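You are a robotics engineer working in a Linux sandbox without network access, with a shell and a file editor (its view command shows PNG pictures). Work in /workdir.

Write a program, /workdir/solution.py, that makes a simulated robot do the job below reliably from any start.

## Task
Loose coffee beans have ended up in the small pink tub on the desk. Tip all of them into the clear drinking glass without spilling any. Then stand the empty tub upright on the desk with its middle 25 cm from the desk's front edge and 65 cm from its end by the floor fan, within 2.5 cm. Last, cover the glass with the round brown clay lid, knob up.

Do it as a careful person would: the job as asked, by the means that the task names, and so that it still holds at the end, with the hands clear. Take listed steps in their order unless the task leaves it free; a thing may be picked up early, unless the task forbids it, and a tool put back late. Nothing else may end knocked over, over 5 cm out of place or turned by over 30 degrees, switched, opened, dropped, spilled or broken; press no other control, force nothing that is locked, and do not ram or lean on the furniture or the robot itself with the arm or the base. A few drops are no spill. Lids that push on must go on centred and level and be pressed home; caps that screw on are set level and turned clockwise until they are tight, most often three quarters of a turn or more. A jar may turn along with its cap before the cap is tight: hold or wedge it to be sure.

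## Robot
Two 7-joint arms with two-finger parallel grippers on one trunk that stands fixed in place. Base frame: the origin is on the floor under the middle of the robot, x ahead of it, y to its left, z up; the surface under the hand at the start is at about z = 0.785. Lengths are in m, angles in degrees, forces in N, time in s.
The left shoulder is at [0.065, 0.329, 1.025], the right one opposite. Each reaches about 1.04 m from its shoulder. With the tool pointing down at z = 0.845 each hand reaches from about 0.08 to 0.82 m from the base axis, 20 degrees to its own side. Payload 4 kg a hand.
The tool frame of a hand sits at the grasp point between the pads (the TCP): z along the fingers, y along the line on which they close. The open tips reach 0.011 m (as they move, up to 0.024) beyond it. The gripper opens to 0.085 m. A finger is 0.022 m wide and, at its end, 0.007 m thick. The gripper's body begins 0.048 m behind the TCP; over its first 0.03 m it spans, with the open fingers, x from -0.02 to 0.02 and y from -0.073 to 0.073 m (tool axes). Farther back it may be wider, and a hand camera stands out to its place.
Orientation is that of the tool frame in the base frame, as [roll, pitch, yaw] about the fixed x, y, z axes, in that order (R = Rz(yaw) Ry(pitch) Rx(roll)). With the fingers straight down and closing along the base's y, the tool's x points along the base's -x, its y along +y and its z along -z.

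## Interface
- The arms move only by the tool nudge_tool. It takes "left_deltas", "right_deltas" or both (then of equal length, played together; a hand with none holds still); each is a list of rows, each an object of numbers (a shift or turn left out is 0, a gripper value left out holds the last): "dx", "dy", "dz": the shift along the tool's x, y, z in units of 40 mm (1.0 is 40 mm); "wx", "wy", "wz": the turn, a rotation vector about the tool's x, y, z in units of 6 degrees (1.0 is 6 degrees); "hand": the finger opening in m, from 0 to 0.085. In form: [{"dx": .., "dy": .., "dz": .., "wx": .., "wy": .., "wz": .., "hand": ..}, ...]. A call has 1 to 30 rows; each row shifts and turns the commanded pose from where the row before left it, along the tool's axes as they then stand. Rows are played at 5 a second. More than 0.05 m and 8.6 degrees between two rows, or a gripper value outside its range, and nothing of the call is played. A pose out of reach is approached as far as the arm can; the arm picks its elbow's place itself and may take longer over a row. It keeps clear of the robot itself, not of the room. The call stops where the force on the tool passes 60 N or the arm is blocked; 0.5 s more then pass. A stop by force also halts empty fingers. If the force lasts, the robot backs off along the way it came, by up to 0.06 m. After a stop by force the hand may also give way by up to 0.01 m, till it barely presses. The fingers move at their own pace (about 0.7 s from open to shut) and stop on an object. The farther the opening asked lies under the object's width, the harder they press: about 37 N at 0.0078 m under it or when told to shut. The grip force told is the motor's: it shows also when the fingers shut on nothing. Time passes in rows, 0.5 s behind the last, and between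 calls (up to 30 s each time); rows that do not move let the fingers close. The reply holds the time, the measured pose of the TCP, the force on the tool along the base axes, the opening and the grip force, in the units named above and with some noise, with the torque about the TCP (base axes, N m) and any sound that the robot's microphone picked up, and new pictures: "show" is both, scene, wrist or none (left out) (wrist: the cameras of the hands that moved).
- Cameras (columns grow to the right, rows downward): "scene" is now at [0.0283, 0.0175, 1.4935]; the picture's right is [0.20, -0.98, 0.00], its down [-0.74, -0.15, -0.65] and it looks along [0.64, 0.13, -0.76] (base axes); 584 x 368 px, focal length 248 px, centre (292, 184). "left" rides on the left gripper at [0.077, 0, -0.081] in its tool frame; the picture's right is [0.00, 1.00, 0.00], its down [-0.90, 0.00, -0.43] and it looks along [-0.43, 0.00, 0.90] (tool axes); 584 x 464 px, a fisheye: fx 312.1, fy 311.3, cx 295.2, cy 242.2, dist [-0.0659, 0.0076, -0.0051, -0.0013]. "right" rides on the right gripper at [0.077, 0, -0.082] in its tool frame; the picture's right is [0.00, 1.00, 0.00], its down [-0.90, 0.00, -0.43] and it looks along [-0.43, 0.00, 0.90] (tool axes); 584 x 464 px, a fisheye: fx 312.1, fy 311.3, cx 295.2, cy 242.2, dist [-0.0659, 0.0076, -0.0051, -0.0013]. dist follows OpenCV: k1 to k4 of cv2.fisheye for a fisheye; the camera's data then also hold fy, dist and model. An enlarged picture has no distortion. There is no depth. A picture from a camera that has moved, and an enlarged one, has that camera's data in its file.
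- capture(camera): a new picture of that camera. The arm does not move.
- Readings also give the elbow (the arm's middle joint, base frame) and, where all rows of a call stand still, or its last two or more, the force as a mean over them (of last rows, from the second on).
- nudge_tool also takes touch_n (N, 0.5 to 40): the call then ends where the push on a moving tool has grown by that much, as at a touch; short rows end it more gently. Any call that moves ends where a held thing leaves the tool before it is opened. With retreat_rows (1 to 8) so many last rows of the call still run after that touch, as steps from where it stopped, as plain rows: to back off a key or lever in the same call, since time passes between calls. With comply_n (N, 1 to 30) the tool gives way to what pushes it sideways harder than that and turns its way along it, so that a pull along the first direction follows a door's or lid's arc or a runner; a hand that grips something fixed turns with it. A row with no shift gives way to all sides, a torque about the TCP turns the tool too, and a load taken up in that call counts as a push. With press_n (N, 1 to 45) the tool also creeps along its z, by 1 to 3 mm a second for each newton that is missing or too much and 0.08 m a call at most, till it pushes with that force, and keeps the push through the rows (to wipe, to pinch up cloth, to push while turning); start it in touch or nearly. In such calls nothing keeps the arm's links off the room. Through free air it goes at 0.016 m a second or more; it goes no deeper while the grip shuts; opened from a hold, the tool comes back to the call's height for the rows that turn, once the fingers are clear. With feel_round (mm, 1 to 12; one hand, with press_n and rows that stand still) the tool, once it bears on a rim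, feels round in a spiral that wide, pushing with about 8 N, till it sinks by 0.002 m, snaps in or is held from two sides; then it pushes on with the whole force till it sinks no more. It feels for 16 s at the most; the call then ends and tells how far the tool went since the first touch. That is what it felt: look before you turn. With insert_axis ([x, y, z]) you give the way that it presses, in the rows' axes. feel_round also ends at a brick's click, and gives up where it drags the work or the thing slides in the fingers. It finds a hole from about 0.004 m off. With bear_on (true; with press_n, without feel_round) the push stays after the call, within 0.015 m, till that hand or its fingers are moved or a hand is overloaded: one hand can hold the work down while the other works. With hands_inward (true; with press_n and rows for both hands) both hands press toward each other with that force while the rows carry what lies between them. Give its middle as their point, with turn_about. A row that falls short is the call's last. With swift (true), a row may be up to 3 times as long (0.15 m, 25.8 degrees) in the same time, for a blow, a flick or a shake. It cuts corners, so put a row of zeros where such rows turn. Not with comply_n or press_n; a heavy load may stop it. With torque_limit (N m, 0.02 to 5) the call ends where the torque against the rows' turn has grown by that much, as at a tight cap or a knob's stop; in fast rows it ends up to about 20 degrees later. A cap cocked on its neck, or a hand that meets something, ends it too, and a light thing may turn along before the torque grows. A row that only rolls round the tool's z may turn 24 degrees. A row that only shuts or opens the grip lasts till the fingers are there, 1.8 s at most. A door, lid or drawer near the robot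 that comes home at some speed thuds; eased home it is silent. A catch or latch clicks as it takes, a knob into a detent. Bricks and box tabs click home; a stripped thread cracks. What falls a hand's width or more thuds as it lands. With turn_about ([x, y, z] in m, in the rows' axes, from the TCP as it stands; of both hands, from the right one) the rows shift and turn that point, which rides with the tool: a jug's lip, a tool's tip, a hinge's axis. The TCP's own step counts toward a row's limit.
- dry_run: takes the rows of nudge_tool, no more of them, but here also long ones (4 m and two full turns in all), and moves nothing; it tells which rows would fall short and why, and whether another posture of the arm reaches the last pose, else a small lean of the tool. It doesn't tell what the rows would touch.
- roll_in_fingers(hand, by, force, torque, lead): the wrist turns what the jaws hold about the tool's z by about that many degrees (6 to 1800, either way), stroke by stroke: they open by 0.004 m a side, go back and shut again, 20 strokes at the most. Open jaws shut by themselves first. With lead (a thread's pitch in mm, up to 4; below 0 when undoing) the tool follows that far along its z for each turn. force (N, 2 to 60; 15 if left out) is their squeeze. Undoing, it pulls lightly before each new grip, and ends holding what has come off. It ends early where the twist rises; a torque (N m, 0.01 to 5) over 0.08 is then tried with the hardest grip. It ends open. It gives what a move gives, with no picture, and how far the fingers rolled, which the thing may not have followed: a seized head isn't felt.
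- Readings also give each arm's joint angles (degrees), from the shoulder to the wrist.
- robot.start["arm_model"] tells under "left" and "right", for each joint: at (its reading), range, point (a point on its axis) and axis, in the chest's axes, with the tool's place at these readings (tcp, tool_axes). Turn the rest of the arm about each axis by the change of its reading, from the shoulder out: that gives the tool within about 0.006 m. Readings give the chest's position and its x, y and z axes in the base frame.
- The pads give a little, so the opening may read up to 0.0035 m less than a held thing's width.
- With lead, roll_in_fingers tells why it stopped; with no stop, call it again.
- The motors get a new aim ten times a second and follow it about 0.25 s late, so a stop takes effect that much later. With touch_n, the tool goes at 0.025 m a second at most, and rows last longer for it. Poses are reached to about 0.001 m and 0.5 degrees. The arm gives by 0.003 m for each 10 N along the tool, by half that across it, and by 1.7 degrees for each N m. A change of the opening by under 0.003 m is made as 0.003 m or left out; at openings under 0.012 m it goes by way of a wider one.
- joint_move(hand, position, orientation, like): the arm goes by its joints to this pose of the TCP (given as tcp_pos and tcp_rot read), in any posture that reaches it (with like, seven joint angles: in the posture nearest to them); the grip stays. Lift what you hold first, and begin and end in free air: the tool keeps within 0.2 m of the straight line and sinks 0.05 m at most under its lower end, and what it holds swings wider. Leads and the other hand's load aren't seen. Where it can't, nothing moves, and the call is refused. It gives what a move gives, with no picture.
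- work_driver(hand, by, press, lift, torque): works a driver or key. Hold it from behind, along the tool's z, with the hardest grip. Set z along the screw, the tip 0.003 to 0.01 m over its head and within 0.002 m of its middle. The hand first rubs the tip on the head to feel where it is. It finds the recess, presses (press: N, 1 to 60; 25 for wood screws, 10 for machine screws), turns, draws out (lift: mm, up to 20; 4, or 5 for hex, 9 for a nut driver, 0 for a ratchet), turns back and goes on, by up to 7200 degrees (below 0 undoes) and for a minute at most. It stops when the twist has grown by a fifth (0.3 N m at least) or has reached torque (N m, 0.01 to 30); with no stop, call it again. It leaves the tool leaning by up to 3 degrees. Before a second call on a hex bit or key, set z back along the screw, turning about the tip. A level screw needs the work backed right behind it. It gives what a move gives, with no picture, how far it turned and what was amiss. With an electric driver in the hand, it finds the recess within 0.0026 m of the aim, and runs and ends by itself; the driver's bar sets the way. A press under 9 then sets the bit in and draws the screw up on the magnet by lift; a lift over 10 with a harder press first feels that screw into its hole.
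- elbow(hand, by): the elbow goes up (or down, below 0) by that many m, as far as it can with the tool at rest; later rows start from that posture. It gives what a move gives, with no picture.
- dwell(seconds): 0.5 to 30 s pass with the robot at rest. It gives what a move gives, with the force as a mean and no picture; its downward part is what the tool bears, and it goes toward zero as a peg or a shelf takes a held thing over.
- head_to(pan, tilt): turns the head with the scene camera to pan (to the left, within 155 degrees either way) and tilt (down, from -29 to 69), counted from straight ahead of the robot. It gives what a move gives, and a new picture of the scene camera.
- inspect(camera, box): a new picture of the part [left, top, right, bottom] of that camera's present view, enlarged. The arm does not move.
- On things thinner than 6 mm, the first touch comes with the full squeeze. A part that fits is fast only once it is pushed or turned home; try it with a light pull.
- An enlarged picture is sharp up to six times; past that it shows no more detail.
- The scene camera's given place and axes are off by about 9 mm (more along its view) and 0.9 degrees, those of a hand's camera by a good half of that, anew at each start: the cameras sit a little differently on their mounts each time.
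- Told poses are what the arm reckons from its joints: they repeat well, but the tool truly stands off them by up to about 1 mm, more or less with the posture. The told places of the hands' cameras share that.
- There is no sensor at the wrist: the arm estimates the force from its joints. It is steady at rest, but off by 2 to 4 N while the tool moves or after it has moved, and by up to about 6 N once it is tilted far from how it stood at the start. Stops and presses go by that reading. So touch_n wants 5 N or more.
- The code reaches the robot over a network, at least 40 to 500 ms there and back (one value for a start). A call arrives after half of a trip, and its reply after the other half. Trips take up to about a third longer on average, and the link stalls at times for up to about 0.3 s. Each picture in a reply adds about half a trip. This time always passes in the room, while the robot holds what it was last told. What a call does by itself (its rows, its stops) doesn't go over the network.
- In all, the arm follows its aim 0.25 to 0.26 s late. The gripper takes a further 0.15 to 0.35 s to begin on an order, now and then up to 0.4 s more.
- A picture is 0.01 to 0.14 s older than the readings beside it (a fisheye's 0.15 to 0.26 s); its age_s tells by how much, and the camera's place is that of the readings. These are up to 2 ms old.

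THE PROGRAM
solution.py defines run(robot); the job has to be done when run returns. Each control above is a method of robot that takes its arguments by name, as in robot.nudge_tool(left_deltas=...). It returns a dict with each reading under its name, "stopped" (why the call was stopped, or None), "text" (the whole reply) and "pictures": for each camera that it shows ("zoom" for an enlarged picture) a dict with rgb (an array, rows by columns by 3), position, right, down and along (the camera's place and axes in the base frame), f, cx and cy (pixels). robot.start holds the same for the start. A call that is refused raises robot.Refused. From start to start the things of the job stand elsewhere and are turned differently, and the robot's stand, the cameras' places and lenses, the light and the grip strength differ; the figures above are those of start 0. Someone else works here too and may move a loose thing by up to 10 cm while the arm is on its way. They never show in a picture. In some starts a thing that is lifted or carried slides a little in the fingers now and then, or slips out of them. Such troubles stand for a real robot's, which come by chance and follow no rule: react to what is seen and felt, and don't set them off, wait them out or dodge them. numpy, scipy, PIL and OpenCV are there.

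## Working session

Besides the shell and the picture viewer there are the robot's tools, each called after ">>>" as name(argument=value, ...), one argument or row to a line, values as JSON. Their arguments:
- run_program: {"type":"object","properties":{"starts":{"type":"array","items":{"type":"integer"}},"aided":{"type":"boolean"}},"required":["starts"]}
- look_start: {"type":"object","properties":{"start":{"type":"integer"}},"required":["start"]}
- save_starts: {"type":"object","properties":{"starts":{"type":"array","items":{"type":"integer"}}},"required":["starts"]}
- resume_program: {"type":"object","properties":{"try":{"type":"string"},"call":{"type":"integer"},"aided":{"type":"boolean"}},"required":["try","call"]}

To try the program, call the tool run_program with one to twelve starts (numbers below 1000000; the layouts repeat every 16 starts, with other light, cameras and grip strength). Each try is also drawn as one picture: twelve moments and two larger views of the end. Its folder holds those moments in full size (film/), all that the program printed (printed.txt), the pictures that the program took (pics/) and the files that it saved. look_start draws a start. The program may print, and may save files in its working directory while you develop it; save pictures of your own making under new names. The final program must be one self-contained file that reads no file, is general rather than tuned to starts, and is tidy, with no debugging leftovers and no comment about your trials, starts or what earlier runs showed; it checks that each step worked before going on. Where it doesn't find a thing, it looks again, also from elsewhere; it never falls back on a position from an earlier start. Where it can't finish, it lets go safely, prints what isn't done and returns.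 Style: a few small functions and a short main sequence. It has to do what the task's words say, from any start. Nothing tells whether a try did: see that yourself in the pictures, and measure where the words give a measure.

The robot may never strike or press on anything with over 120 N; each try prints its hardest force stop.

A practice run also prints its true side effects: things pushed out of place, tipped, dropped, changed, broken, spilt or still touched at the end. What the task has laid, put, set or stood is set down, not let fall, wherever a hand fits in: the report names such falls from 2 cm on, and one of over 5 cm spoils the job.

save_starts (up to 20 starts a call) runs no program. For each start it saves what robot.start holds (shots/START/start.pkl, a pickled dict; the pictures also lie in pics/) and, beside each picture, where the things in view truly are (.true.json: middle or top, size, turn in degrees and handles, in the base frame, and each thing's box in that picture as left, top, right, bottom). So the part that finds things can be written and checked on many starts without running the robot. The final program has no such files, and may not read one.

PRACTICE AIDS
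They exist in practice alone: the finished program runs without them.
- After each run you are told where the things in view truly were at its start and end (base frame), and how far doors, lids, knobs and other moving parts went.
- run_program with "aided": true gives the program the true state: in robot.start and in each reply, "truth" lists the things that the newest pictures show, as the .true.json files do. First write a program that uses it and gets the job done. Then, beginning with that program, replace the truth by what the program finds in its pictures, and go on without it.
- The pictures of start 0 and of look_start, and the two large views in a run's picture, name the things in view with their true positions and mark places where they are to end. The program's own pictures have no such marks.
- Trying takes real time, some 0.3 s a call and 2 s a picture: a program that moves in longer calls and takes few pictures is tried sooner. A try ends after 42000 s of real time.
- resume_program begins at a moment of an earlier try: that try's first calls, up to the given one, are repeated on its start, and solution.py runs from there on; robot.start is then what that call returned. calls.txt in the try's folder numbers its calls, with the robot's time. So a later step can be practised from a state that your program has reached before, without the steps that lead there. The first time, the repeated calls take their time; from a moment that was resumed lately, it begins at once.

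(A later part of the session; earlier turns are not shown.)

```bash
cd /workdir; ls; ls src dev; cat dev/build.sh; wc -l src/*.py solution.py; cat dev/inject_b.py
```

```text
__pycache__
dev
pics
runs
shots
solution.py
src
start0
tab.py
dev:
beantest.py
build.sh
cal2.py
caleval.py
caltest.py
closeups.py
clutter.py
cover.py
crop.py
ed.py
errs.py
findeval.py
findtest.py
fing.py
fing2.py
ikcheck.py
inject_a.py
inject_b.py
kin.py
lampeval.py
layouts.py
lib.py
loadeval.py
mont.py
mounts.pkl
newmounts.pkl
plantest.py
pourtest.py
probe.py
replay.py
resume.py
rough.py
rough2.py
shade.npy
sim.py
simdbg.py
slides.py
spy.py
survey.py
timeline.py
truemount.py
why.py

src:
a_head.py
b_arm.py
c_view.py
c_view3_find.py
c_view4_cal.py
d_geom.py
e_hand.py
f_job.py
g_main.py
#!/bin/bash
# usage: build.sh [dev main file ...]  -> solution.py with the spy; "final" -> clean file
cd /workdir
if [ "$1" = final ]; then cat src/*.py > solution.py
else cat src/*.py "$@" dev/spy.py > solution.py; fi
python3 -m py_compile solution.py && wc -l solution.py
   129 src/a_head.py
   149 src/b_arm.py
    67 src/c_view.py
   237 src/c_view3_find.py
    65 src/c_view4_cal.py
    57 src/d_geom.py
    68 src/e_hand.py
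    92 src/f_job.py
   245 src/g_main.py
  1186 solution.py
  2295 total
_pour=pour
def pour(job,style):
    tip(job,style,0,30,4.0)
    raise Setback("injected")
_pa=put_aside; _k=[0]
def put_aside(job):
    if job.hand.name=='right': raise Setback("injected, no way aside")
    _pa(job)
```

```bash
cd /workdir; cat src/f_job.py src/g_main.py
```

```text
# ---------------------------------------------------------------- what is known, and moves that use it

class Job:
    """The working hand, what it holds and what it knows of the desk."""

    def __init__(self, robot):
        hands = [Hand(robot, name) for name in ("left", "right")]
        pictures = robot.start["pictures"]
        self.desk = rough_desk([View(pictures["scene"])] + [
            View(pictures[hand.name], hand.pose, hand.opening).corrected(slack=0.006) for hand in hands])
        spot = place(self.desk, [*SPOT, 0])
        self.hand, self.idle = sorted(hands, key=lambda hand: np.linalg.norm(hand.arm.shoulder - spot))
        self.tub, self.glass, self.lid = self.things = loose_things()
        self.load, self.held = None, None        # the thing in the hand, and its pose in the tool's frame
        self.mount, self.wood = np.eye(4), (0, 0)
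        self.lamp = []
        self.random = np.random.default_rng(0)

    def obstacles(self, but=()):
        """The trunk, the lamp, the standing things, and the desk's cluttered back but for a bay round the deepest."""
        known = [thing for thing in self.things if thing.pose is not None]
        x, y = max([(0.33, SPOT[1])] + [tuple((inverse(self.desk) @ thing.pose)[:2, 3]) for thing in known])
        behind = post(self.desk @ shift(x + 0.1 + 50, y), 50, CLUTTER)
        beside = [post(self.desk @ shift(0.53, y + side * aside), 0.1, CLUTTER)
                  for side in (1, -1) for aside in (0.21, 0.33, 0.45)]
        return ([TRUNK, behind] + beside + self.lamp
                + [part for thing in known if thing not in (self.load, *but) for part in thing.obstacles()])

    def go(self, tasks, prices=0.0, but=()):
        """Choose a task and go to its first pose. The way keeps off all things, the task may touch some."""
        hand, load = self.hand, self.load and place(self.held, self.load.body)
        shunned = [post(self.desk, 5, FLAT / 2)] + [part for thing in but for part in thing.obstacles()]
        number, way = plan(hand.arm, hand.joints, hand.pose, tasks, self.obstacles(but), load, shunned,
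                           prices, self.random)
        try:
            hand.move(way)
        finally:
            hand.trail = []
        return number

    def look(self, sought=None):
        """Take a picture and follow the things in it. Tells whether it shows the sought one."""
        self.view = self.hand.look().corrected(self.mount, self.wood)
        view, seen = copy.deepcopy(self.view), False
        if self.load:
            self.follow_load()
            view.colour[view.cover(place(self.hand.pose @ self.held, self.load.body * 1.05))] = np.nan
        for thing in self.things:
            pose, score = (None, 0.0) if thing is self.load else thing.find(view, self.desk)
            if thing is sought and score or score > 0.35 and (thing.missing or apart(pose, thing.pose)[0] > 0.025):
                thing.pose, thing.missing, seen = pose, False, seen or thing is sought
        return seen

    def holds(self):
        return self.hand.opening > self.load.width / 2

    def follow_load(self):
        """See how the load lies in the fingers now: as before, or else slid and turned between the pads."""
        thing, tool = self.load, self.hand.pose
        pads = tool @ shift(z=0.01)
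        inside = inverse(pads) @ tool @ self.held
        trials = [(0, [0.001, 0.001, 0.0005, 0.3, 0.6, 0.3], 0.004)] + [
            (sag, [0.005, 0.005, 0.003, 2, 4, 2], 0.01) for sag in (0, 10, -10, 22, -22, 35, -35)]
        best = 0.0
        for sag, spread, reach in trials:
            pose, fits, _ = fit([self.view], pads @ turn(y=sag) @ inside, thing.shape, thing.edge, spread, reach)
            if fits > best:
                best, held = fits, inverse(tool) @ pose
            if fits > 0.78:
                break
        if best < 0.6 or not self.holds():
            raise Setback(f"the {thing.name} is not in the fingers as it should be")
        self.held = held

    def locate(self, thing):
        """Look for a missing thing from ever new places: round where it was, then all over the desk."""
        stance = shift(*-self.hand.pose[:3, 3]) @ self.hand.pose if self.load else aim(0, 30)
        stance = turn(z=-np.degrees(np.arctan2(stance[1, 2], stance[0, 2]))) @ stance
        for _ in range(6):
            if not thing.missing:
                return
            near = self.desk @ shift(*self.random.uniform([0, 0.25], [0.4, 1])) if thing.pose is None else thing.pose
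            tasks = [[shift(*near[:2, 3], DESK_Z) @ turn(z=heading)
                      @ shift(*self.random.uniform([-0.22, -0.1, 0.18], [-0.05, 0.1, 0.3])) @ stance]
                     for heading in self.random.uniform(-180, 180, 40)]
            self.go(tasks, self.random.uniform(0, 4, len(tasks)))
            self.look(thing)
        if thing.missing:
            thing.pose = None
            raise Setback(f"the {thing.name} is not to be seen")


# ---------------------------------------------------------------- taking and setting down

def confirm(job, thing, leeway):
    """Look that a thing stands where the plan has it."""
    planned = thing.pose
    thing.missing = not job.look(thing)
    far, turned = apart(planned, thing.pose)
    if thing.missing or far > leeway or turned > 8:
        raise Setback(f"the {thing.name} is not where it was expected")


def sequel_cost(job, thing, grip, posture, ways):
    """What the best few of these ways would cost after lifting a thing with this grip, in this posture."""
    lifted, load = shift(z=LIFT) @ thing.pose @ grip, place(inverse(grip), thing.body)
    obstacles = job.obstacles((thing, job.glass) if thing is job.lid else (thing,))
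    costs = np.sort(rate(job.hand.arm, posture, [[lifted]] * len(ways), ways, obstacles, load, blind=True)[0])
    return np.minimum(costs[:3], min(costs[0] + 15, DEAR)).mean()


def choose_grip(job, thing, grips, sequel, prices):
    """Go to stand off the handiest grip. Sequel tells, for a way of holding, the ways to do what comes next."""
    hand, but = job.hand, (thing, job.glass) if thing.floor() else (thing,)
    tasks = [[pose @ shift(z=-STAND_OFF), pose, shift(z=LIFT) @ pose] for pose in thing.pose @ np.array(grips)]
    straight = [[hand.pose]] * len(tasks)
    costs, postures = rate(hand.arm, hand.joints, straight, tasks, job.obstacles(but), None, blind=True)
    later, ways_rated = np.full(len(grips), DEAR), 0
    for i in np.argsort(costs)[:np.isfinite(costs).sum()]:
        if ways_rated < 1200:
            ways = sequel(inverse(grips[i]))
            later[i] = sequel_cost(job, thing, grips[i], postures[i], ways)
            ways_rated += len(ways)
    return grips[job.go(tasks, prices + later, but)]


def take(job, thing, grips, sequel, prices=0.0):
    """Pick a thing up, looking all the way that it is still there."""
    hand, grip = job.hand, choose_grip(job, thing, grips, sequel, prices)
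    confirm(job, thing, 0.015)
    hand.move([thing.pose @ grip @ shift(z=-0.04)], length=0.01)
    confirm(job, thing, 0.008)
    hand.move([thing.pose @ grip], length=0.004, touch_n=10)
    confirm(job, thing, 0.005)
    hand.grip(0.0)
    if not thing.width / 2 < hand.opening < thing.width + 0.004:
        hand.grip(OPEN)
        raise Setback(f"the fingers missed the {thing.name}")
    job.load, job.held, hand.trail = thing, inverse(grip), []
    hand.move([shift(z=LIFT) @ hand.pose], length=0.008)
    hand.trail = []
    job.look()


def bring(job, sites, prices, but=()):
    """Carry the load toward the cheapest of these sites. Gives the pose in which it is to stand there."""
    poses, tasks = landings(job.load, job.held, sites)
    return poses[job.go(tasks, np.repeat(prices, len(HEADINGS)), but)]


def set_down(job, pose, base=None):
    """Lower the load to its place till it touches, look that all is as planned, let go and draw back."""
    hand, thing, under = job.hand, job.load, base and base.pose
    job.look()
    goal = pose @ inverse(job.held)
    hand.move([shift(z=0.012) @ goal], length=0.008)
    if not hand.feel([shift(z=-0.012) @ goal], length=0.001, touch_n=5):
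        raise Setback(f"the {thing.name} found nothing to stand on")
    job.look(base)
    far, turned = apart(hand.pose @ job.held, pose)
    if far > 0.009 or turned > 10 or base and apart(base.pose, under)[0] > 0.009:
        raise Setback(f"the {thing.name} did not come down on its place")
    hand.grip(OPEN)
    job.load, thing.pose, hand.trail = None, pose, [hand.pose @ shift(z=-STAND_OFF)]
    hand.retrace()
    confirm(job, thing, 0.008)


def put_aside(job):
    """Stand the load on the desk: near the tub's spot, or else where it came from."""
    if job.load:
        sites = [job.desk @ shift(*SPOT) @ shift(x, y) for x in (-0.03, -0.14) for y in (-0.13, 0, 0.13)]
        set_down(job, bring(job, [*sites, shift(*job.load.pose[:2, 3], DESK_Z)], [0] * len(sites) + [50]))


def recover(job):
    """Back out of a step that went wrong, minding that the load may have slipped out."""
    hand, thing = job.hand, job.load
    if thing and not job.holds():
        left = hand.pose @ job.held
        floor = GLASS_HEIGHT * (thing is job.lid and left[2, 3] > DESK_Z + GLASS_HEIGHT)
        thing.pose = shift(*left[:2, 3], DESK_Z + floor + thing.pose_z) @ turn(z=yaw_of(left))
        thing.missing, job.load, hand.trail = True, None, [hand.pose @ shift(z=-0.04)]
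    hand.retrace()
    if not job.load:
        hand.grip(OPEN)


# ---------------------------------------------------------------- the steps of the job

def look_over(hand, desk):
    """Views from over the desk's front. The third one looks ahead, at the lamp."""
    side = np.sign(hand.arm.shoulder[1])
    right, left = (desk @ shift(0.09, y, 0.31) @ aim(0, 30) for y in (0.44, 0.8))
    ahead = desk @ shift(0.08, 0.65 - 0.1 * side, 0.43) @ aim(14 * side, 70)
    front = desk @ shift(0.06, 0.62, 0.31) @ aim(0, 5)
    views = []
    for pose in (right @ turn(z=-30), right @ turn(z=30), ahead, left @ turn(z=30), left @ turn(z=-30), front):
        hand.swing_to(pose)
        views.append(hand.look())
    return views


def survey(job):
    """Park the idle hand, calibrate the other's camera, and find the desk's edges, the lamp and the things."""
    job.idle.swing_to(shift(0.25, 0.55 * np.sign(job.idle.arm.shoulder[1]), 1.2) @ aim(180, 0), job.idle.joints)
    job.hand.grip(OPEN)
    desk = job.desk @ shift(*job.random.uniform(-0.015, 0.015, 3))
    raw = look_over(job.hand, desk)
    job.mount = calibrate(raw, job.desk)
    bare = ground(job.desk, np.arange(0.02, 0.3, 0.01), np.arange(0.1, 0.9, 0.01))
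    job.wood = np.nanmedian([view.corrected(job.mount).at(bare)[:2] for view in raw], (0, 2, 3))
    views = [view.corrected(job.mount, job.wood) for view in raw]
    job.desk, fits, _ = fit(views, rough_desk(views), desk_shape, wood_edge, [0.05, 0.05, 0, 0, 0, 3], 0.02)
    if fits < 0.45 or apart(job.desk @ shift(*SPOT), desk @ shift(*SPOT))[0] > 0.065:
        raise Setback("the desk's edges are not where they seemed to be")
    job.lamp = find_lamp(views[2], job.desk)
    for thing in job.things:
        thing.pose = max((thing.find(view, job.desk) for view in views), key=lambda found: found[1])[0]
        thing.missing = thing.pose is None
    for thing in job.things:
        job.locate(thing)


def beans_left(job):
    """Whether the last picture shows a dark bean in the held tub."""
    opening = job.view.cover(place(job.hand.pose @ job.held, tub_ring(0.0, 0.01)[0] * 0.95))
    light = np.where(opening, job.view.colour[..., 2], np.nan)
    dark = (light < np.nanpercentile(light, 75) - 1.1).astype(np.uint8)
    return cv2.erode(dark, np.ones((5, 5), np.uint8)).any()


def tip(job, style, first, last, pace):
    """Tip the held tub from one tilt to another, by pace degrees a row."""
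    job.hand.move(pour_poses(job.glass.pose, job.held, *style, np.linspace(first, last, 5)), length=0.015, angle=pace)


def pour(job, style):
    """Tip the tub stage by stage, with a look at glass and tub after each, and shake out what stays."""
    for first, last, pace in ((0, 45, 4.0), (45, 70, 2.0)):
        tip(job, style, first, last, pace)
        confirm(job, job.glass, 0.012)
    for first, last in ((70, 85), (85, 100), (100, 115), (115, LAST_TILT)):
        under = job.glass.pose
        tip(job, style, first, last, 1.5)
        job.look()
        if job.glass.pose is not under:
            raise Setback("the glass has been moved")
    if beans_left(job):
        for first, last in ((LAST_TILT, 115), (115, LAST_TILT)) * 3:
            tip(job, style, first, last, 8.0)
        job.look()
        if beans_left(job):
            raise Setback("there are still beans in the tub")


def tip_beans(job):
    """Take the tub, empty it into the glass and turn it upright again."""
    tub, glass = job.tub, job.glass
    job.locate(glass)
    if not job.load:
        job.locate(tub)
        take(job, tub, tub_grips(), lambda held: pours(glass.pose, held)[1])
    styles, tasks = pours(glass.pose, job.held)
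    style = styles[job.go(tasks)]
    confirm(job, glass, 0.015)
    pour(job, style)
    job.hand.retrace()


def stand_tub(job):
    """Stand the tub on its spot, unless it is seen standing there."""
    tub, spot = job.tub, job.desk @ shift(*SPOT)
    if not job.load:
        tub.missing = True
        job.locate(tub)
        if apart(tub.pose, spot @ shift(z=TUB_HEIGHT))[0] < 0.018:
            return
        take(job, tub, tub_grips(), lambda held: landings(tub, held, [spot])[1])
    sites = [spot] + [spot @ shift(x, y) for x, y, _ in circle(0.013, 0, 4)]
    set_down(job, bring(job, sites, [0, 30, 30, 30, 30]))


def cover_glass(job):
    """Lay the lid on the glass, unless it is seen lying there."""
    glass, lid = job.glass, job.lid
    job.locate(glass)
    if not job.load:
        job.locate(lid)
        mouth = glass.pose @ shift(z=GLASS_HEIGHT)
        if apart(lid.pose, mouth @ shift(z=KNOB_Z))[0] < 0.008:
            return
        grips = [(heading, tilt) for heading in HEADINGS for tilt in (12, 22, 32)]
        take(job, lid, [knob_grip(*grip) for grip in grips], lambda held: landings(lid, held, [mouth])[1],
             np.array([tilt / 5 for _, tilt in grips]))
    planned = glass.pose
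    pose = bring(job, [planned @ shift(z=GLASS_HEIGHT)], [0], but=[glass])
    confirm(job, glass, 0.015)
    pose = glass.pose @ inverse(planned) @ pose
    job.hand.move([shift(z=0.025) @ pose @ inverse(job.held)])
    set_down(job, pose, base=glass)


def attempt(job, step):
    """Do a step, anew after each setback and with a new grip after several. Tells whether it got done."""
    for failures in range(10):
        try:
            if failures:
                recover(job)
            if failures in (4, 7):
                put_aside(job)
            step(job)
            return True
        except (Setback, job.hand.robot.Refused) as setback:
            print(f"Setback: {setback}.")
    return False


def let_go(job):
    """Free the hand: put the load aside, or else lower it till it stands."""
    attempt(job, recover)
    if not attempt(job, put_aside) and job.load:
        job.hand.feel([shift(z=DESK_Z - job.hand.pose[2, 3]) @ job.hand.pose], length=0.004, touch_n=5)
        job.hand.grip(OPEN)
        job.hand.feel([job.hand.pose @ shift(z=-STAND_OFF)])


def run(robot):
    job = Job(robot)
    to_do = [(survey, "find the things"), (tip_beans, "tip the beans into the glass"),
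             (stand_tub, "stand the tub on its spot"), (cover_glass, "cover the glass"),
             (stand_tub, "see that the tub still stands on its spot")]
    while to_do and attempt(job, to_do[0][0]):
        to_do.pop(0)
    if to_do:
        let_go(job)
    print("Not done: " + "; ".join(words for _, words in to_do) + "." if to_do else "Done.")
```

>>> run_program(
  starts=[70,81],
  aided=true,
)

```text
start 70: the program ran to its end; ended at 300 s after 105 calls; force stops 0; side effects: none; picture: runs/020_start70/film.png
truly, at the start (base frame, m): clip tub middle [0.817, 0.099, 0.812], turned 0.0 degrees; drinking glass middle [0.517, 0.31, 0.845], turned -33.0 degrees; near desk middle [0.802, 0.125, 0.392], turned 0.0 degrees; teapot lid middle [0.534, -0.011, 0.8], turned -107.0 degrees
truly, at the end (base frame, m): clip tub middle [0.673, 0.276, 0.812], turned -74.0 degrees; drinking glass middle [0.517, 0.31, 0.845], turned -33.0 degrees; near desk middle [0.802, 0.125, 0.392], turned 0.0 degrees; teapot lid middle [0.534, -0.011, 0.8], turned -107.0 degrees; school atlas middle [0.615, 0.6, 0.792], turned 62.0 degrees; study lamp shade middle [0.84, 0.198, 1.136], turned to -70.0 degrees (shut -70.0, open 10.0); school book middle [0.925, 0.58, 0.812], turned -6.0 degrees; school book middle [0.933, 0.59, 0.801], turned -1.0 degrees; school book middle [0.925, 0.6, 0.79], turned 4.0 degrees; wooden toy house middle [1.098, 0.36, 0.976], turned 0.0 degrees; study lamp switch middle [1.11, 0.198, 0.812], slid to 0.0 (shut 0.0, open 0.014)
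truly, parts that move: study lamp shade turns from -70 (shut) to 10 (open) degrees: -70 at the start, -70 to -70 on the way, -70 at the end; clock winding key turns from 0 (shut) to 360 (open) degrees: -0 at the start, -0 to -0 on the way, -0 at the end; study lamp switch slides from 0 (shut) to 14 (open) mm: 0 at the start, 0 to 0 on the way, 0 at the end
 14 t59 survey left spot [0.7009 0.1423]: tube[1,0,1] glasse[0,-1,0] lide[-1,-1,0]
26 Setback: injected.
30 Setback: injected.
34 Setback: injected.
38 Setback: injected.
59 Setback: injected.
63 Setback: injected.
67 Setback: injected.
88 Setback: injected.
92 Setback: injected.
96 Setback: injected.
Not done: tip the beans into the glass; stand the tub on its spot; cover the glass; see that the tub still stands on its spot.

start 81: the program ran to its end; ended at 138 s after 51 calls; force stops 0; side effects: none; picture: runs/020_start81/film.png
truly, at the start (base frame, m): clip tub middle [0.605, -0.501, 0.812], turned -45.0 degrees; drinking glass middle [0.519, -0.291, 0.845], turned -177.0 degrees; near desk middle [0.621, -0.514, 0.392], turned -45.0 degrees; teapot lid middle [0.281, -0.549, 0.8], turned -2.0 degrees; study lamp shade middle [0.698, -0.489, 1.136], turned to -70.0 degrees (shut -70.0, open 10.0)
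truly, at the end (base frame, m): clip tub middle [0.557, -0.112, 0.812], turned -59.0 degrees; drinking glass middle [0.519, -0.291, 0.845], turned -177.0 degrees; near desk middle [0.621, -0.514, 0.392], turned -45.0 degrees; teapot lid middle [0.281, -0.549, 0.8], turned -2.0 degrees; school atlas middle [0.824, -0.046, 0.792], turned 17.0 degrees
truly, parts that move: study lamp shade turns from -70 (shut) to 10 (open) degrees: -70 at the start, -70 to -70 on the way, -70 at the end; clock winding key turns from 0 (shut) to 360 (open) degrees: -0 at the start, -0 to -0 on the way, -0 at the end
 14 t46 survey right spot [ 0.5614 -0.4296]: tube[0,0,1] glasse[0,0,0] lide[0,0,0]
26 Setback: injected.
30 Setback: injected.
34 Setback: injected.
38 Setback: injected.
39 Setback: injected, no way aside.
42 Setback: injected.
46 Setback: injected.
47 Setback: injected, no way aside.
47 Setback: there is no free way for the arm.
47 Setback: there is no free way for the arm.
47 Setback: injected, no way aside.
47 Setback: injected, no way aside.
47 Setback: injected, no way aside.
47 Setback: injected, no way aside.
47 Setback: injected, no way aside.
47 Setback: injected, no way aside.
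47 Setback: injected, no way aside.
47 Setback: injected, no way aside.
47 Setback: injected, no way aside.
47 Setback: injected, no way aside.
Not done: tip the beans into the glass; stand the tub on its spot; cover the glass; see that the tub still stands on its spot.
```

View /workdir/runs/020_start81/film.png

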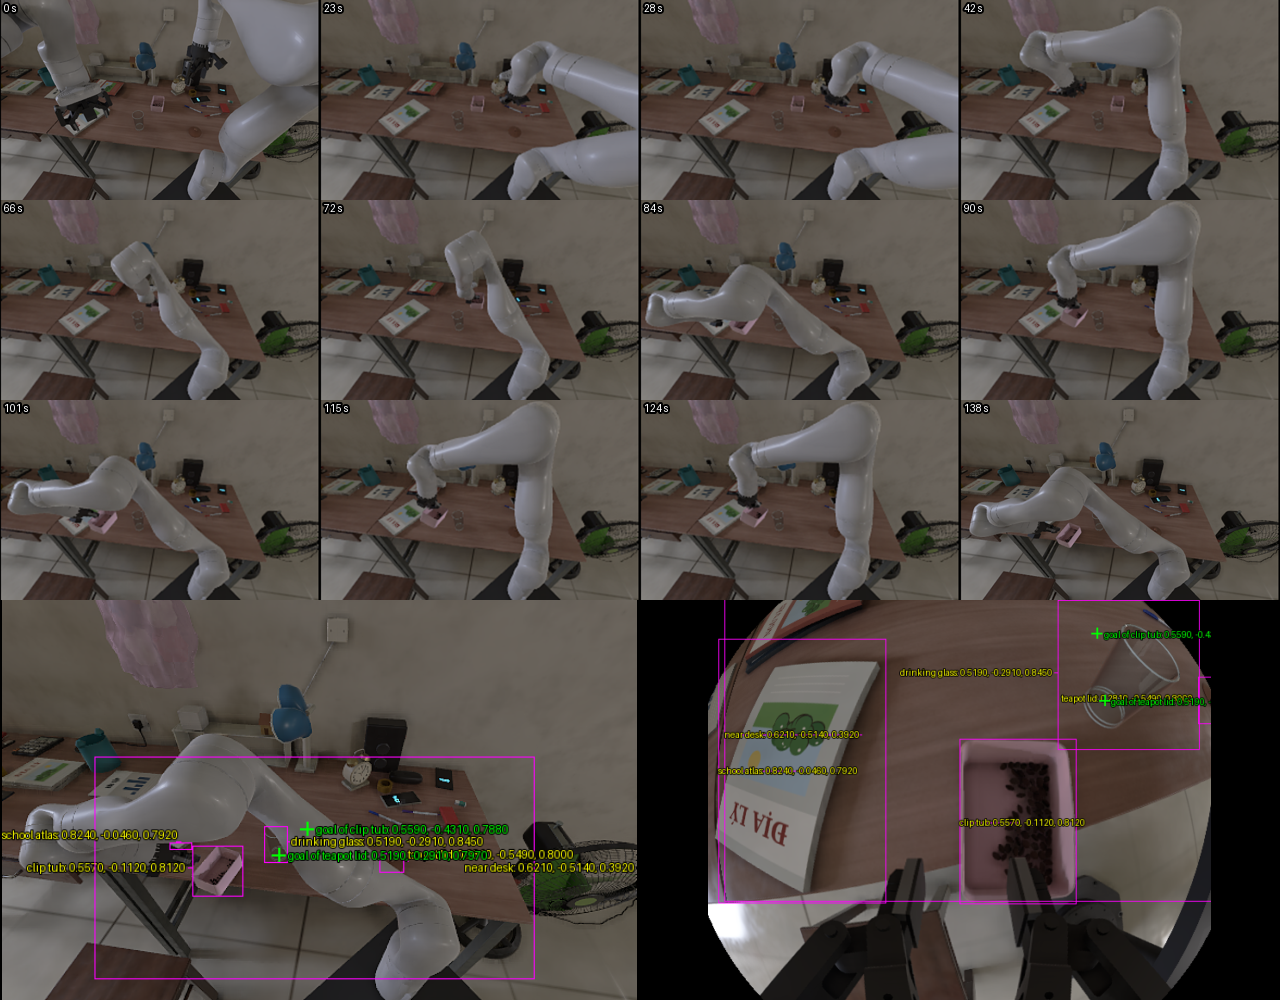

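```bash
cd /workdir; cat src/a_head.py src/b_arm.py src/d_geom.py src/e_hand.py
```

```text
"""Tip the beans from the pink tub into the glass, stand the tub on its spot, cover the glass.

One hand does the whole job. It calibrates its camera on the desk, finds the things by fitting
their shapes to its pictures, and plans every move with a model of the arm.
Poses are 4 x 4 matrices in the base frame; lengths are in m, angles in degrees.
"""
import copy

import cv2
import numpy as np
from scipy.ndimage import gaussian_filter1d
from scipy.optimize import least_squares
from scipy.signal import fftconvolve
from scipy.spatial.transform import Rotation

DESK_Z = 0.785
SPOT = (0.25, 0.65)                    # the tub's spot: from the front edge, from the fan's end

TUB_HALF = np.array([0.06, 0.0425])    # a tub's pose is the middle of its rim, x along its length
TUB_HEIGHT, TUB_CORNER, TUB_WALL = 0.055, 0.01, 0.002
GLASS_HEIGHT, GLASS_RIM = 0.12, 0.033
LID_RADIUS, LID_EDGE, LID_HEIGHT = 0.041, 0.003, 0.03
KNOB_RADIUS, KNOB_Z = 0.0097, 0.026    # the knob at its widest
SPOUT_BACK = 0.004                     # how far short of the glass's middle the spout stays
LAST_TILT = 135
HEADINGS = range(-180, 180, 15)
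STAND_OFF, LIFT = 0.07, 0.03           # the straight way to a grip, and the first lift

FINGER_TIP, FINGER_HALF = 0.024, 0.011
OPEN, OPEN_TIP = 0.04, 0.0195          # the opening of empty fingers, and how far their tips then reach
FINGER_BALLS = np.array([              # in the tool's frame: x, y, z, radius
    [0, 0.018, 0.011, 0.015], [0, -0.018, 0.011, 0.015], [0, 0.022, -0.02, 0.022], [0, -0.022, -0.02, 0.022]])
HAND_BALLS = np.array([
    [0, 0.04, -0.06, 0.028], [0, -0.04, -0.06, 0.028], [0, 0, -0.09, 0.045], [0, 0, -0.135, 0.045],
    [-0.04, 0, -0.11, 0.026], [0.085, 0, -0.107, 0.024], [0.06, 0.028, -0.163, 0.027],
    [0.06, -0.028, -0.163, 0.027], [0, 0, -0.19, 0.045], [0, 0, -0.25, 0.045], [0, 0, -0.31, 0.055]])
ARM_RADIUS = 0.052
SHADE_BALLS = np.array([               # the lamp about its shade's middle, in the desk's axes
    [-0.047, -0.005, 0, 0.052], [0.02, -0.01, 0, 0.058], [0.06, 0.005, 0.04, 0.052],
    [-0.012, -0.025, -0.047, 0.032], [0.04, -0.035, -0.07, 0.033], [0.075, -0.015, -0.02, 0.035],
    [0.13, -0.02, 0, 0.03], [0.19, -0.02, -0.03, 0.03], [0.235, -0.02, -0.09, 0.03]])
SHADE_HEIGHT = 0.35
FLAT = 0.036                           # how high books and pens may lie anywhere on the desk
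CLUTTER = 0.25                         # how high things may stand at its back
TRUNK = [0, 0, 0, 1.6, 0.08, 0]        # the robot's trunk as an obstacle
DEAR = 1000.0                          # the price of a grip that may lead nowhere
CELL = 0.0015                          # the grain of the maps of the desk


class Setback(Exception):
    """A step went otherwise than planned and has to be tried anew."""


# ---------------------------------------------------------------- poses

def shift(x=0.0, y=0.0, z=0.0):
    pose = np.eye(4)
    pose[:3, 3] = x, y, z
    return pose


def turn(x=0.0, y=0.0, z=0.0):
    """The pose that turns by the rotation vector (x, y, z)."""
    pose = np.eye(4)
    pose[:3, :3] = Rotation.from_rotvec([x, y, z], degrees=True).as_matrix()
    return pose


def aim(heading, tilt):
    """The tool tilted from straight down toward a heading, with its camera on the upper side."""
    return turn(z=heading) @ turn(y=-tilt) @ turn(x=180)


def place(pose, points):
    return np.asarray(points) @ pose[:3, :3].T + pose[:3, 3]


def inverse(pose):
    return np.linalg.inv(pose)


def yaw_of(pose):
    return np.degrees(np.arctan2(pose[1, 0], pose[0, 0]))


def apart(a, b):
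    """Distance and angle between two poses."""
    angle = Rotation.from_matrix(a[:3, :3].T @ b[:3, :3]).magnitude()
    return np.linalg.norm(a[:3, 3] - b[:3, 3]), np.degrees(angle)


def blend(a, b, shares):
    """The poses at these shares of the straight way from a to b."""
    shares = np.asarray(shares, float)[:, None]
    spin = Rotation.from_matrix(a[:3, :3].T @ b[:3, :3]).as_rotvec()
    poses = np.tile(np.eye(4), (len(shares), 1, 1))
    poses[:, :3, :3] = a[:3, :3] @ Rotation.from_rotvec(shares * spin).as_matrix()
    poses[:, :3, 3] = a[:3, 3] + shares * (b[:3, 3] - a[:3, 3])
    return poses


def steps(keys, length, angle):
    """Poses along the keys, after the first, that lie at most length and angle apart."""
    legs = []
    for a, b in zip(keys, keys[1:]):
        far, turned = apart(a, b)
        count = int(max(far / length, turned / angle)) + 1
        legs.append(blend(a, b, np.arange(1, count + 1) / count))
    return np.concatenate(legs)


def circle(radius, z, count=48):
    angles = np.linspace(0, 2 * np.pi, count, endpoint=False)
    return np.c_[radius * np.cos(angles), radius * np.sin(angles), np.full(count, z)]


def tub_ring(z, spacing):
    """Points round the tub's wall at a height, in its own frame, and the way out at each."""
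    half = TUB_HALF - TUB_CORNER
    centres, outward = [], []
    for quarter in range(4):
        a, b = half if quarter % 2 == 0 else half[::-1]
        ys = np.linspace(-b, b, int(2 * b / spacing) + 2)
        centres.append(place(turn(z=90 * quarter), [(a, y, z) for y in (*ys, b)]))
        outward.append(place(turn(z=90 * quarter), [(1, 0, 0)] * len(ys) + [(0.5 ** 0.5, 0.5 ** 0.5, 0)]))
    centres, outward = np.concatenate(centres), np.concatenate(outward)
    return centres + TUB_CORNER * outward, outward


# ---------------------------------------------------------------- the arm's model and the planner

class Arm:
    """Kinematics of one arm, for many postures (rows of joint angles) at once."""

    def __init__(self, start, name):
        model = start["arm_model"][name]
        chest = shift(*start["chest position"])
        chest[:3, :3] = np.transpose(start["chest axes"])
        self.zero, self.limits = np.array(model["at"]), np.array(model["range"])
        self.points = place(chest, model["point"])
        self.axes = np.array(model["axis"]) @ chest[:3, :3].T
        self.axes /= np.linalg.norm(self.axes, axis=1, keepdims=True)
        self.tool = chest @ shift(*model["tcp"])
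        self.tool[:3, :3] = chest[:3, :3] @ np.transpose(model["tool_axes"])
        self.shoulder = self.points[1]

    def forward(self, joints):
        """The tool's pose, and a point and the axis of each joint."""
        link = np.tile(np.eye(4), (len(joints), 1, 1))
        points, axes = [], []
        for point, axis, angle in zip(self.points, self.axes, (joints - self.zero).T):
            points.append(link[:, :3, :3] @ point + link[:, :3, 3])
            axes.append(link[:, :3, :3] @ axis)
            move = np.tile(np.eye(4), (len(joints), 1, 1))
            move[:, :3, :3] = Rotation.from_rotvec(angle[:, None] * axis, degrees=True).as_matrix()
            move[:, :3, 3] = point - move[:, :3, :3] @ point
            link = link @ move
        return link @ self.tool, np.stack(points, 1), np.stack(axes, 1)

    def reach(self, joints, goals, rounds=3):
        """Least joint motion toward the goals: the postures, what they miss by, the joints' points."""
        for _ in range(rounds):
            tool, points, axes = self.forward(joints)
            spin = Rotation.from_matrix(goals[:, :3, :3] @ tool[:, :3, :3].swapaxes(1, 2)).as_rotvec()
            miss = np.c_[goals[:, :3, 3] - tool[:, :3, 3], 0.3 * spin]
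            effect = np.concatenate([np.cross(axes, tool[:, None, :3, 3] - points), 0.3 * axes], 2)
            damped = effect.swapaxes(1, 2) @ effect + 3e-4 * np.eye(6)
            change = np.degrees(effect @ np.linalg.solve(damped, miss[..., None]))[..., 0]
            change /= np.maximum(1, np.abs(change).max(1, keepdims=True) / 20)
            joints = np.clip(joints + change, self.limits[:, 0] + 3, self.limits[:, 1] - 3)
        return joints, np.linalg.norm(miss, axis=1), points

    def posture(self, pose):
        """Joint angles for a pose, with the elbow up and the wrist unwound."""
        x, y, _ = place(pose, HAND_BALLS[-1, :3]) - self.shoulder
        joints = np.array([[np.degrees(np.arctan2(y, x)) * self.axes[0, 2], 10, 0, 90, 0, 50, 0]])
        for _ in range(30):
            joints[:, 2] *= 0.5
            joints = self.reach(joints, pose[None])[0]
        return joints[0]


def post(pose, radius, height):
    """An upright cylinder on the desk as an obstacle: x, y, bottom, top, radius, rounding."""
    return [pose[0, 3], pose[1, 3], DESK_Z, DESK_Z + height, radius, 0.0]


def gap(centres, radii, obstacles):
    """For each set of balls, the least distance to the obstacles."""
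    least = np.full(len(centres), np.inf)
    for x, y, bottom, top, radius, rounding in obstacles:
        side = np.hypot(centres[..., 0] - x, centres[..., 1] - y) - radius
        end = np.maximum(bottom - centres[..., 2], centres[..., 2] - top)
        far = np.hypot(np.maximum(side, 0), np.maximum(end, 0)) + np.minimum(np.maximum(side, end), 0)
        least = np.minimum(least, (far - rounding - radii).min(1))
    return least


def clearance(tools, points, obstacles, load):
    """How far hand and arm stay from the obstacles and the desk's flat things, and how far the load."""
    def carried(balls):
        return balls[:, :3] @ tools[:, :3, :3].swapaxes(1, 2) + tools[:, None, :3, 3]

    shares = np.arange(0, 1, 1 / 6)[:, None]
    limbs = [points[:, [3]] + shares * (points[:, [end]] - points[:, [3]]) for end in (1, 5)]
    centres = np.concatenate([carried(HAND_BALLS)] + limbs, 1)
    radii = np.r_[HAND_BALLS[:, 3], np.full(2 * len(shares), ARM_RADIUS)]
    over_desk = 3 * ((centres[..., 2] - radii).min(1) - DESK_Z - FLAT)
    arm = np.minimum(gap(centres, radii, obstacles), gap(carried(FINGER_BALLS), FINGER_BALLS[:, 3], obstacles))
    held = gap(carried(load), 0.0, obstacles) if load is not None else np.ones(len(tools))
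    return np.minimum(arm, over_desk), held


def rate(arm, joints, ways, tasks, obstacles, load, shunned=(), blind=False):
    """The cost of each way with the task that follows it, and the posture at its end.

    It is inf where the arm can't follow or would touch. What is shunned is an obstacle to the way
    alone. If blind, what the way would touch is left out.
    """
    leads = [steps(way + task[:1], 0.03, 8) for way, task in zip(ways, tasks)]
    paths = [np.concatenate([lead, steps(task, 0.03, 8)]) if len(task) > 1 else lead
             for lead, task in zip(leads, tasks)]
    lengths, arrivals = np.array([len(path) for path in paths]), np.array([len(lead) - 1 for lead in leads])
    joints = np.tile(np.array(joints, float), (len(tasks), 1))
    at_first = clearance(ways[0][0][None], arm.forward(joints[:1])[1], [*obstacles, *shunned], load)
    need_arm, need_load = min(0.01, at_first[0][0] - 0.001), min(0.002, at_first[1][0] - 0.001)
    costs = np.zeros(len(tasks))
    for step in range(lengths.max()):
        live = np.flatnonzero((step < lengths) & np.isfinite(costs))
        if not len(live):
            break
        tools = np.array([paths[i][step] for i in live])
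        after, miss, points = arm.reach(joints[live], tools)
        on_way = step < arrivals[live]
        free_arm, free_load = np.where(on_way, clearance(tools, points, [*obstacles, *shunned], load),
                                       clearance(tools, points, obstacles, load))
        watched = ~(on_way & blind)
        spare = np.minimum(after - arm.limits[:, 0], arm.limits[:, 1] - after).min(1)
        cost = (np.linalg.norm(after - joints[live], axis=1) / 60
                + 3 * np.maximum(0, 1 - spare / 25) ** 2
                + np.maximum(0, 1 - (points[:, 3, 2] - arm.shoulder[2]) / 0.15) ** 2
                + watched * 4 * np.maximum(0, 1 - free_arm / 0.05) ** 2
                + watched * on_way * 4 * np.maximum(0, 1 - free_load / 0.03) ** 2)
        fails = (miss > 0.003) | (spare < 4) | watched & ((free_arm < need_arm) | (free_load < need_load))
        costs[live] += np.where(fails, np.inf, cost)
        joints[live] = after
    return costs, joints


def detour(start, end, shoulder, random):
    """Two random key poses between start and end, drawn toward the shoulder and not lower than both."""
    keys = blend(start, end, np.sort(random.uniform(0, 1, 2)))
    keys[:, :2, 3] += random.uniform(0, 0.7) ** 2 * (shoulder[:2] - keys[:, :2, 3])
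    keys[:, :3, 3] += random.normal(0, random.uniform(0.02, 0.12), (2, 3))
    keys[:, 2, 3] = np.maximum(keys[:, 2, 3], min(start[2, 3], end[2, 3]))
    return list(keys)


def plan(arm, joints, start, tasks, obstacles, load, shunned, prices, random):
    """The cheapest task (a list of key poses): its number and the keys that lead to its first pose.

    A detour should leave the arm in the posture that the straight way would.
    """
    prices = prices + np.zeros(len(tasks))
    costs, postures = rate(arm, joints, [[start]] * len(tasks), tasks, obstacles, load, blind=True)
    ranked = [i for i in np.argsort(prices + costs) if np.isfinite(costs[i])]
    for best, tries in ((4, 30), (12, 80)) if ranked else ():
        numbers = np.repeat(ranked[:best], tries)
        ways = [[start] + (detour(start, tasks[i][0], arm.shoulder, random) if k % tries else [])
                for k, i in enumerate(numbers)]
        costs, ends = rate(arm, joints, ways, [tasks[i] for i in numbers], obstacles, load, shunned)
        costs += prices[numbers] + np.linalg.norm(ends - postures[numbers], axis=1) / 10
        if np.isfinite(costs.min()):
            number = numbers[costs.argmin()]
            return number, ways[costs.argmin()][1:] + tasks[number][:1]
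    raise Setback("there is no free way for the arm")


# ---------------------------------------------------------------- how the things are held and moved

def tub_grips():
    """In the tub's frame, tool poses that pinch one of its walls, the tool leaning along that wall."""
    return [turn(z=90 * quarter) @ shift(-0.005, side * (TUB_HALF[1 - quarter % 2] - TUB_WALL / 2), tilt / 5000 - 0.012)
            @ aim(0, tilt) for quarter in range(4) for side in (1, -1) for tilt in (30, 40, 50, 60)]


def knob_grip(heading, tilt):
    """In the lid's frame, the tool's pose that holds the knob with the fingertips just off the lid's slope."""
    return (turn(z=heading) @ shift(tilt / 6000 - 0.011, 0, -0.0085) @ aim(0, tilt)
            @ shift(FINGER_HALF, 0, -FINGER_TIP))


def landings(thing, held, sites):
    """Ways to set a held thing down: the poses in which it would stand at the sites, and the tool's key poses.

    Before a raised site the hand stops short, so that its camera can see the site.
    """
    poses = [site @ shift(z=thing.pose_z) @ turn(z=yaw) for site in sites for yaw in HEADINGS]
    tasks, back = [], 0.09 * (sites[0][2, 3] > DESK_Z + FLAT)
    for tool in np.array(poses) @ inverse(held):
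        way = tool[:2, 2] + tool[:2, 0]
        short = shift(*-back * way / np.linalg.norm(way), LIFT)
        tasks.append([short @ tool, shift(z=LIFT) @ tool, tool, tool @ shift(z=-STAND_OFF)])
    return poses, tasks


def spout_of(held):
    """In the tool's frame, the tub's corner that lies farthest from the hand; x points out of it."""
    tool = inverse(held)
    signs = np.sign(0.1 * tool[:2, 2] - tool[:2, 3])
    return held @ shift(*(signs * TUB_HALF)) @ turn(z=np.degrees(np.arctan2(signs[1], signs[0])))


def pour_poses(glass, held, heading, swing, tilts):
    """The tool's poses for the tub tipped toward a heading, all of it above the glass's rim.

    The spout starts beside the glass and is over its mouth long before the beans run.
    Meanwhile the tub swings round the glass, so that the arm can follow.
    """
    poses, tool = [], inverse(spout_of(held))
    for tilt in tilts:
        back = np.interp(tilt, [0, 50], [0.11, SPOUT_BACK])
        over = max(TUB_HEIGHT * np.cos(np.radians(tilt)), 0) + np.interp(tilt, [50, 90, 105], [0.016, 0.009, 0.003])
        poses.append(shift(*glass[:3, 3]) @ turn(z=heading + swing * min(tilt / 90, 1))
                     @ shift(-back, 0, GLASS_HEIGHT + over) @ turn(y=tilt) @ tool)
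    return poses


def pours(glass, held):
    """Ways to pour: their headings and swings, and their key poses."""
    side = np.sign(inverse(spout_of(held))[1, 2])
    styles = [(heading, side * swing) for heading in HEADINGS for swing in (20, -20, -60, -100, -140)]
    return styles, [pour_poses(glass, held, *style, np.linspace(0, LAST_TILT, 10)) for style in styles]


# ---------------------------------------------------------------- the hand

class Hand:
    """One arm with its gripper and camera."""

    def __init__(self, robot, name):
        self.robot, self.name = robot, name
        self.arm = Arm(robot.start, name)
        self.trail = []                          # the key poses of the way back
        self.read(robot.start)

    def read(self, reply):
        self.pose = shift(*reply[self.name + "_tcp_pos"])
        self.pose[:3, :3] = Rotation.from_euler("xyz", reply[self.name + "_tcp_rot"], degrees=True).as_matrix()
        self.joints = np.array(reply[self.name + "_joint angles"])
        self.opening = reply[self.name + "_gripper_width"]
        return reply

    def play(self, rows, **options):
        return self.read(self.robot.nudge_tool(**{self.name + "_deltas": rows}, **options))

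    def feel(self, keys, length=0.025, angle=6.0, **options):
        """Go straight from key pose to key pose. Tells why it was stopped, or None."""
        poses = np.concatenate([self.pose[None], steps([self.pose, *keys], length, angle)])
        deltas = inverse(poses[:-1]) @ poses[1:]
        spins = Rotation.from_matrix(deltas[:, :3, :3]).as_rotvec(degrees=True)
        rows = [dict(zip(("dx", "dy", "dz", "wx", "wy", "wz"), row))
                for row in np.c_[deltas[:, :3, 3] / 0.04, spins / 6].tolist()]
        self.trail.append(self.pose)
        for first in range(0, len(rows), 30):
            stopped = self.play(rows[first:first + 30], **options)["stopped"]
            if stopped:
                return stopped
        self.trail += keys[:-1]
        return None

    def move(self, keys, **options):
        """Like feel, but it has to arrive."""
        stopped = self.feel(keys, **options)
        far, turned = apart(self.pose, keys[-1])
        if stopped or far > 0.008 or turned > 3:
            raise Setback(f"the hand did not arrive ({stopped or 'it fell short'})")

    def retrace(self):
        """Go back the way that it came."""
        if self.trail:
            self.feel(self.trail[::-1], length=0.015)
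        self.trail = []

    def grip(self, opening):
        self.play([{"hand": opening}] * 2)

    def swing_to(self, pose, like=None):
        """Go through free air to a pose: by the joints, or else straight."""
        joints = self.arm.posture(pose) if like is None else like
        angles = Rotation.from_matrix(pose[:3, :3]).as_euler("xyz", degrees=True)
        try:
            self.read(self.robot.joint_move(hand=self.name, position=pose[:3, 3].tolist(),
                                            orientation=angles.tolist(), like=joints.tolist()))
        except self.robot.Refused:
            self.feel([pose])
        self.trail = []

    def look(self):
        """A view from the hand at rest."""
        return View(self.play([{"dx": 0.0}], show="wrist")["pictures"][self.name], self.pose, self.opening)
```

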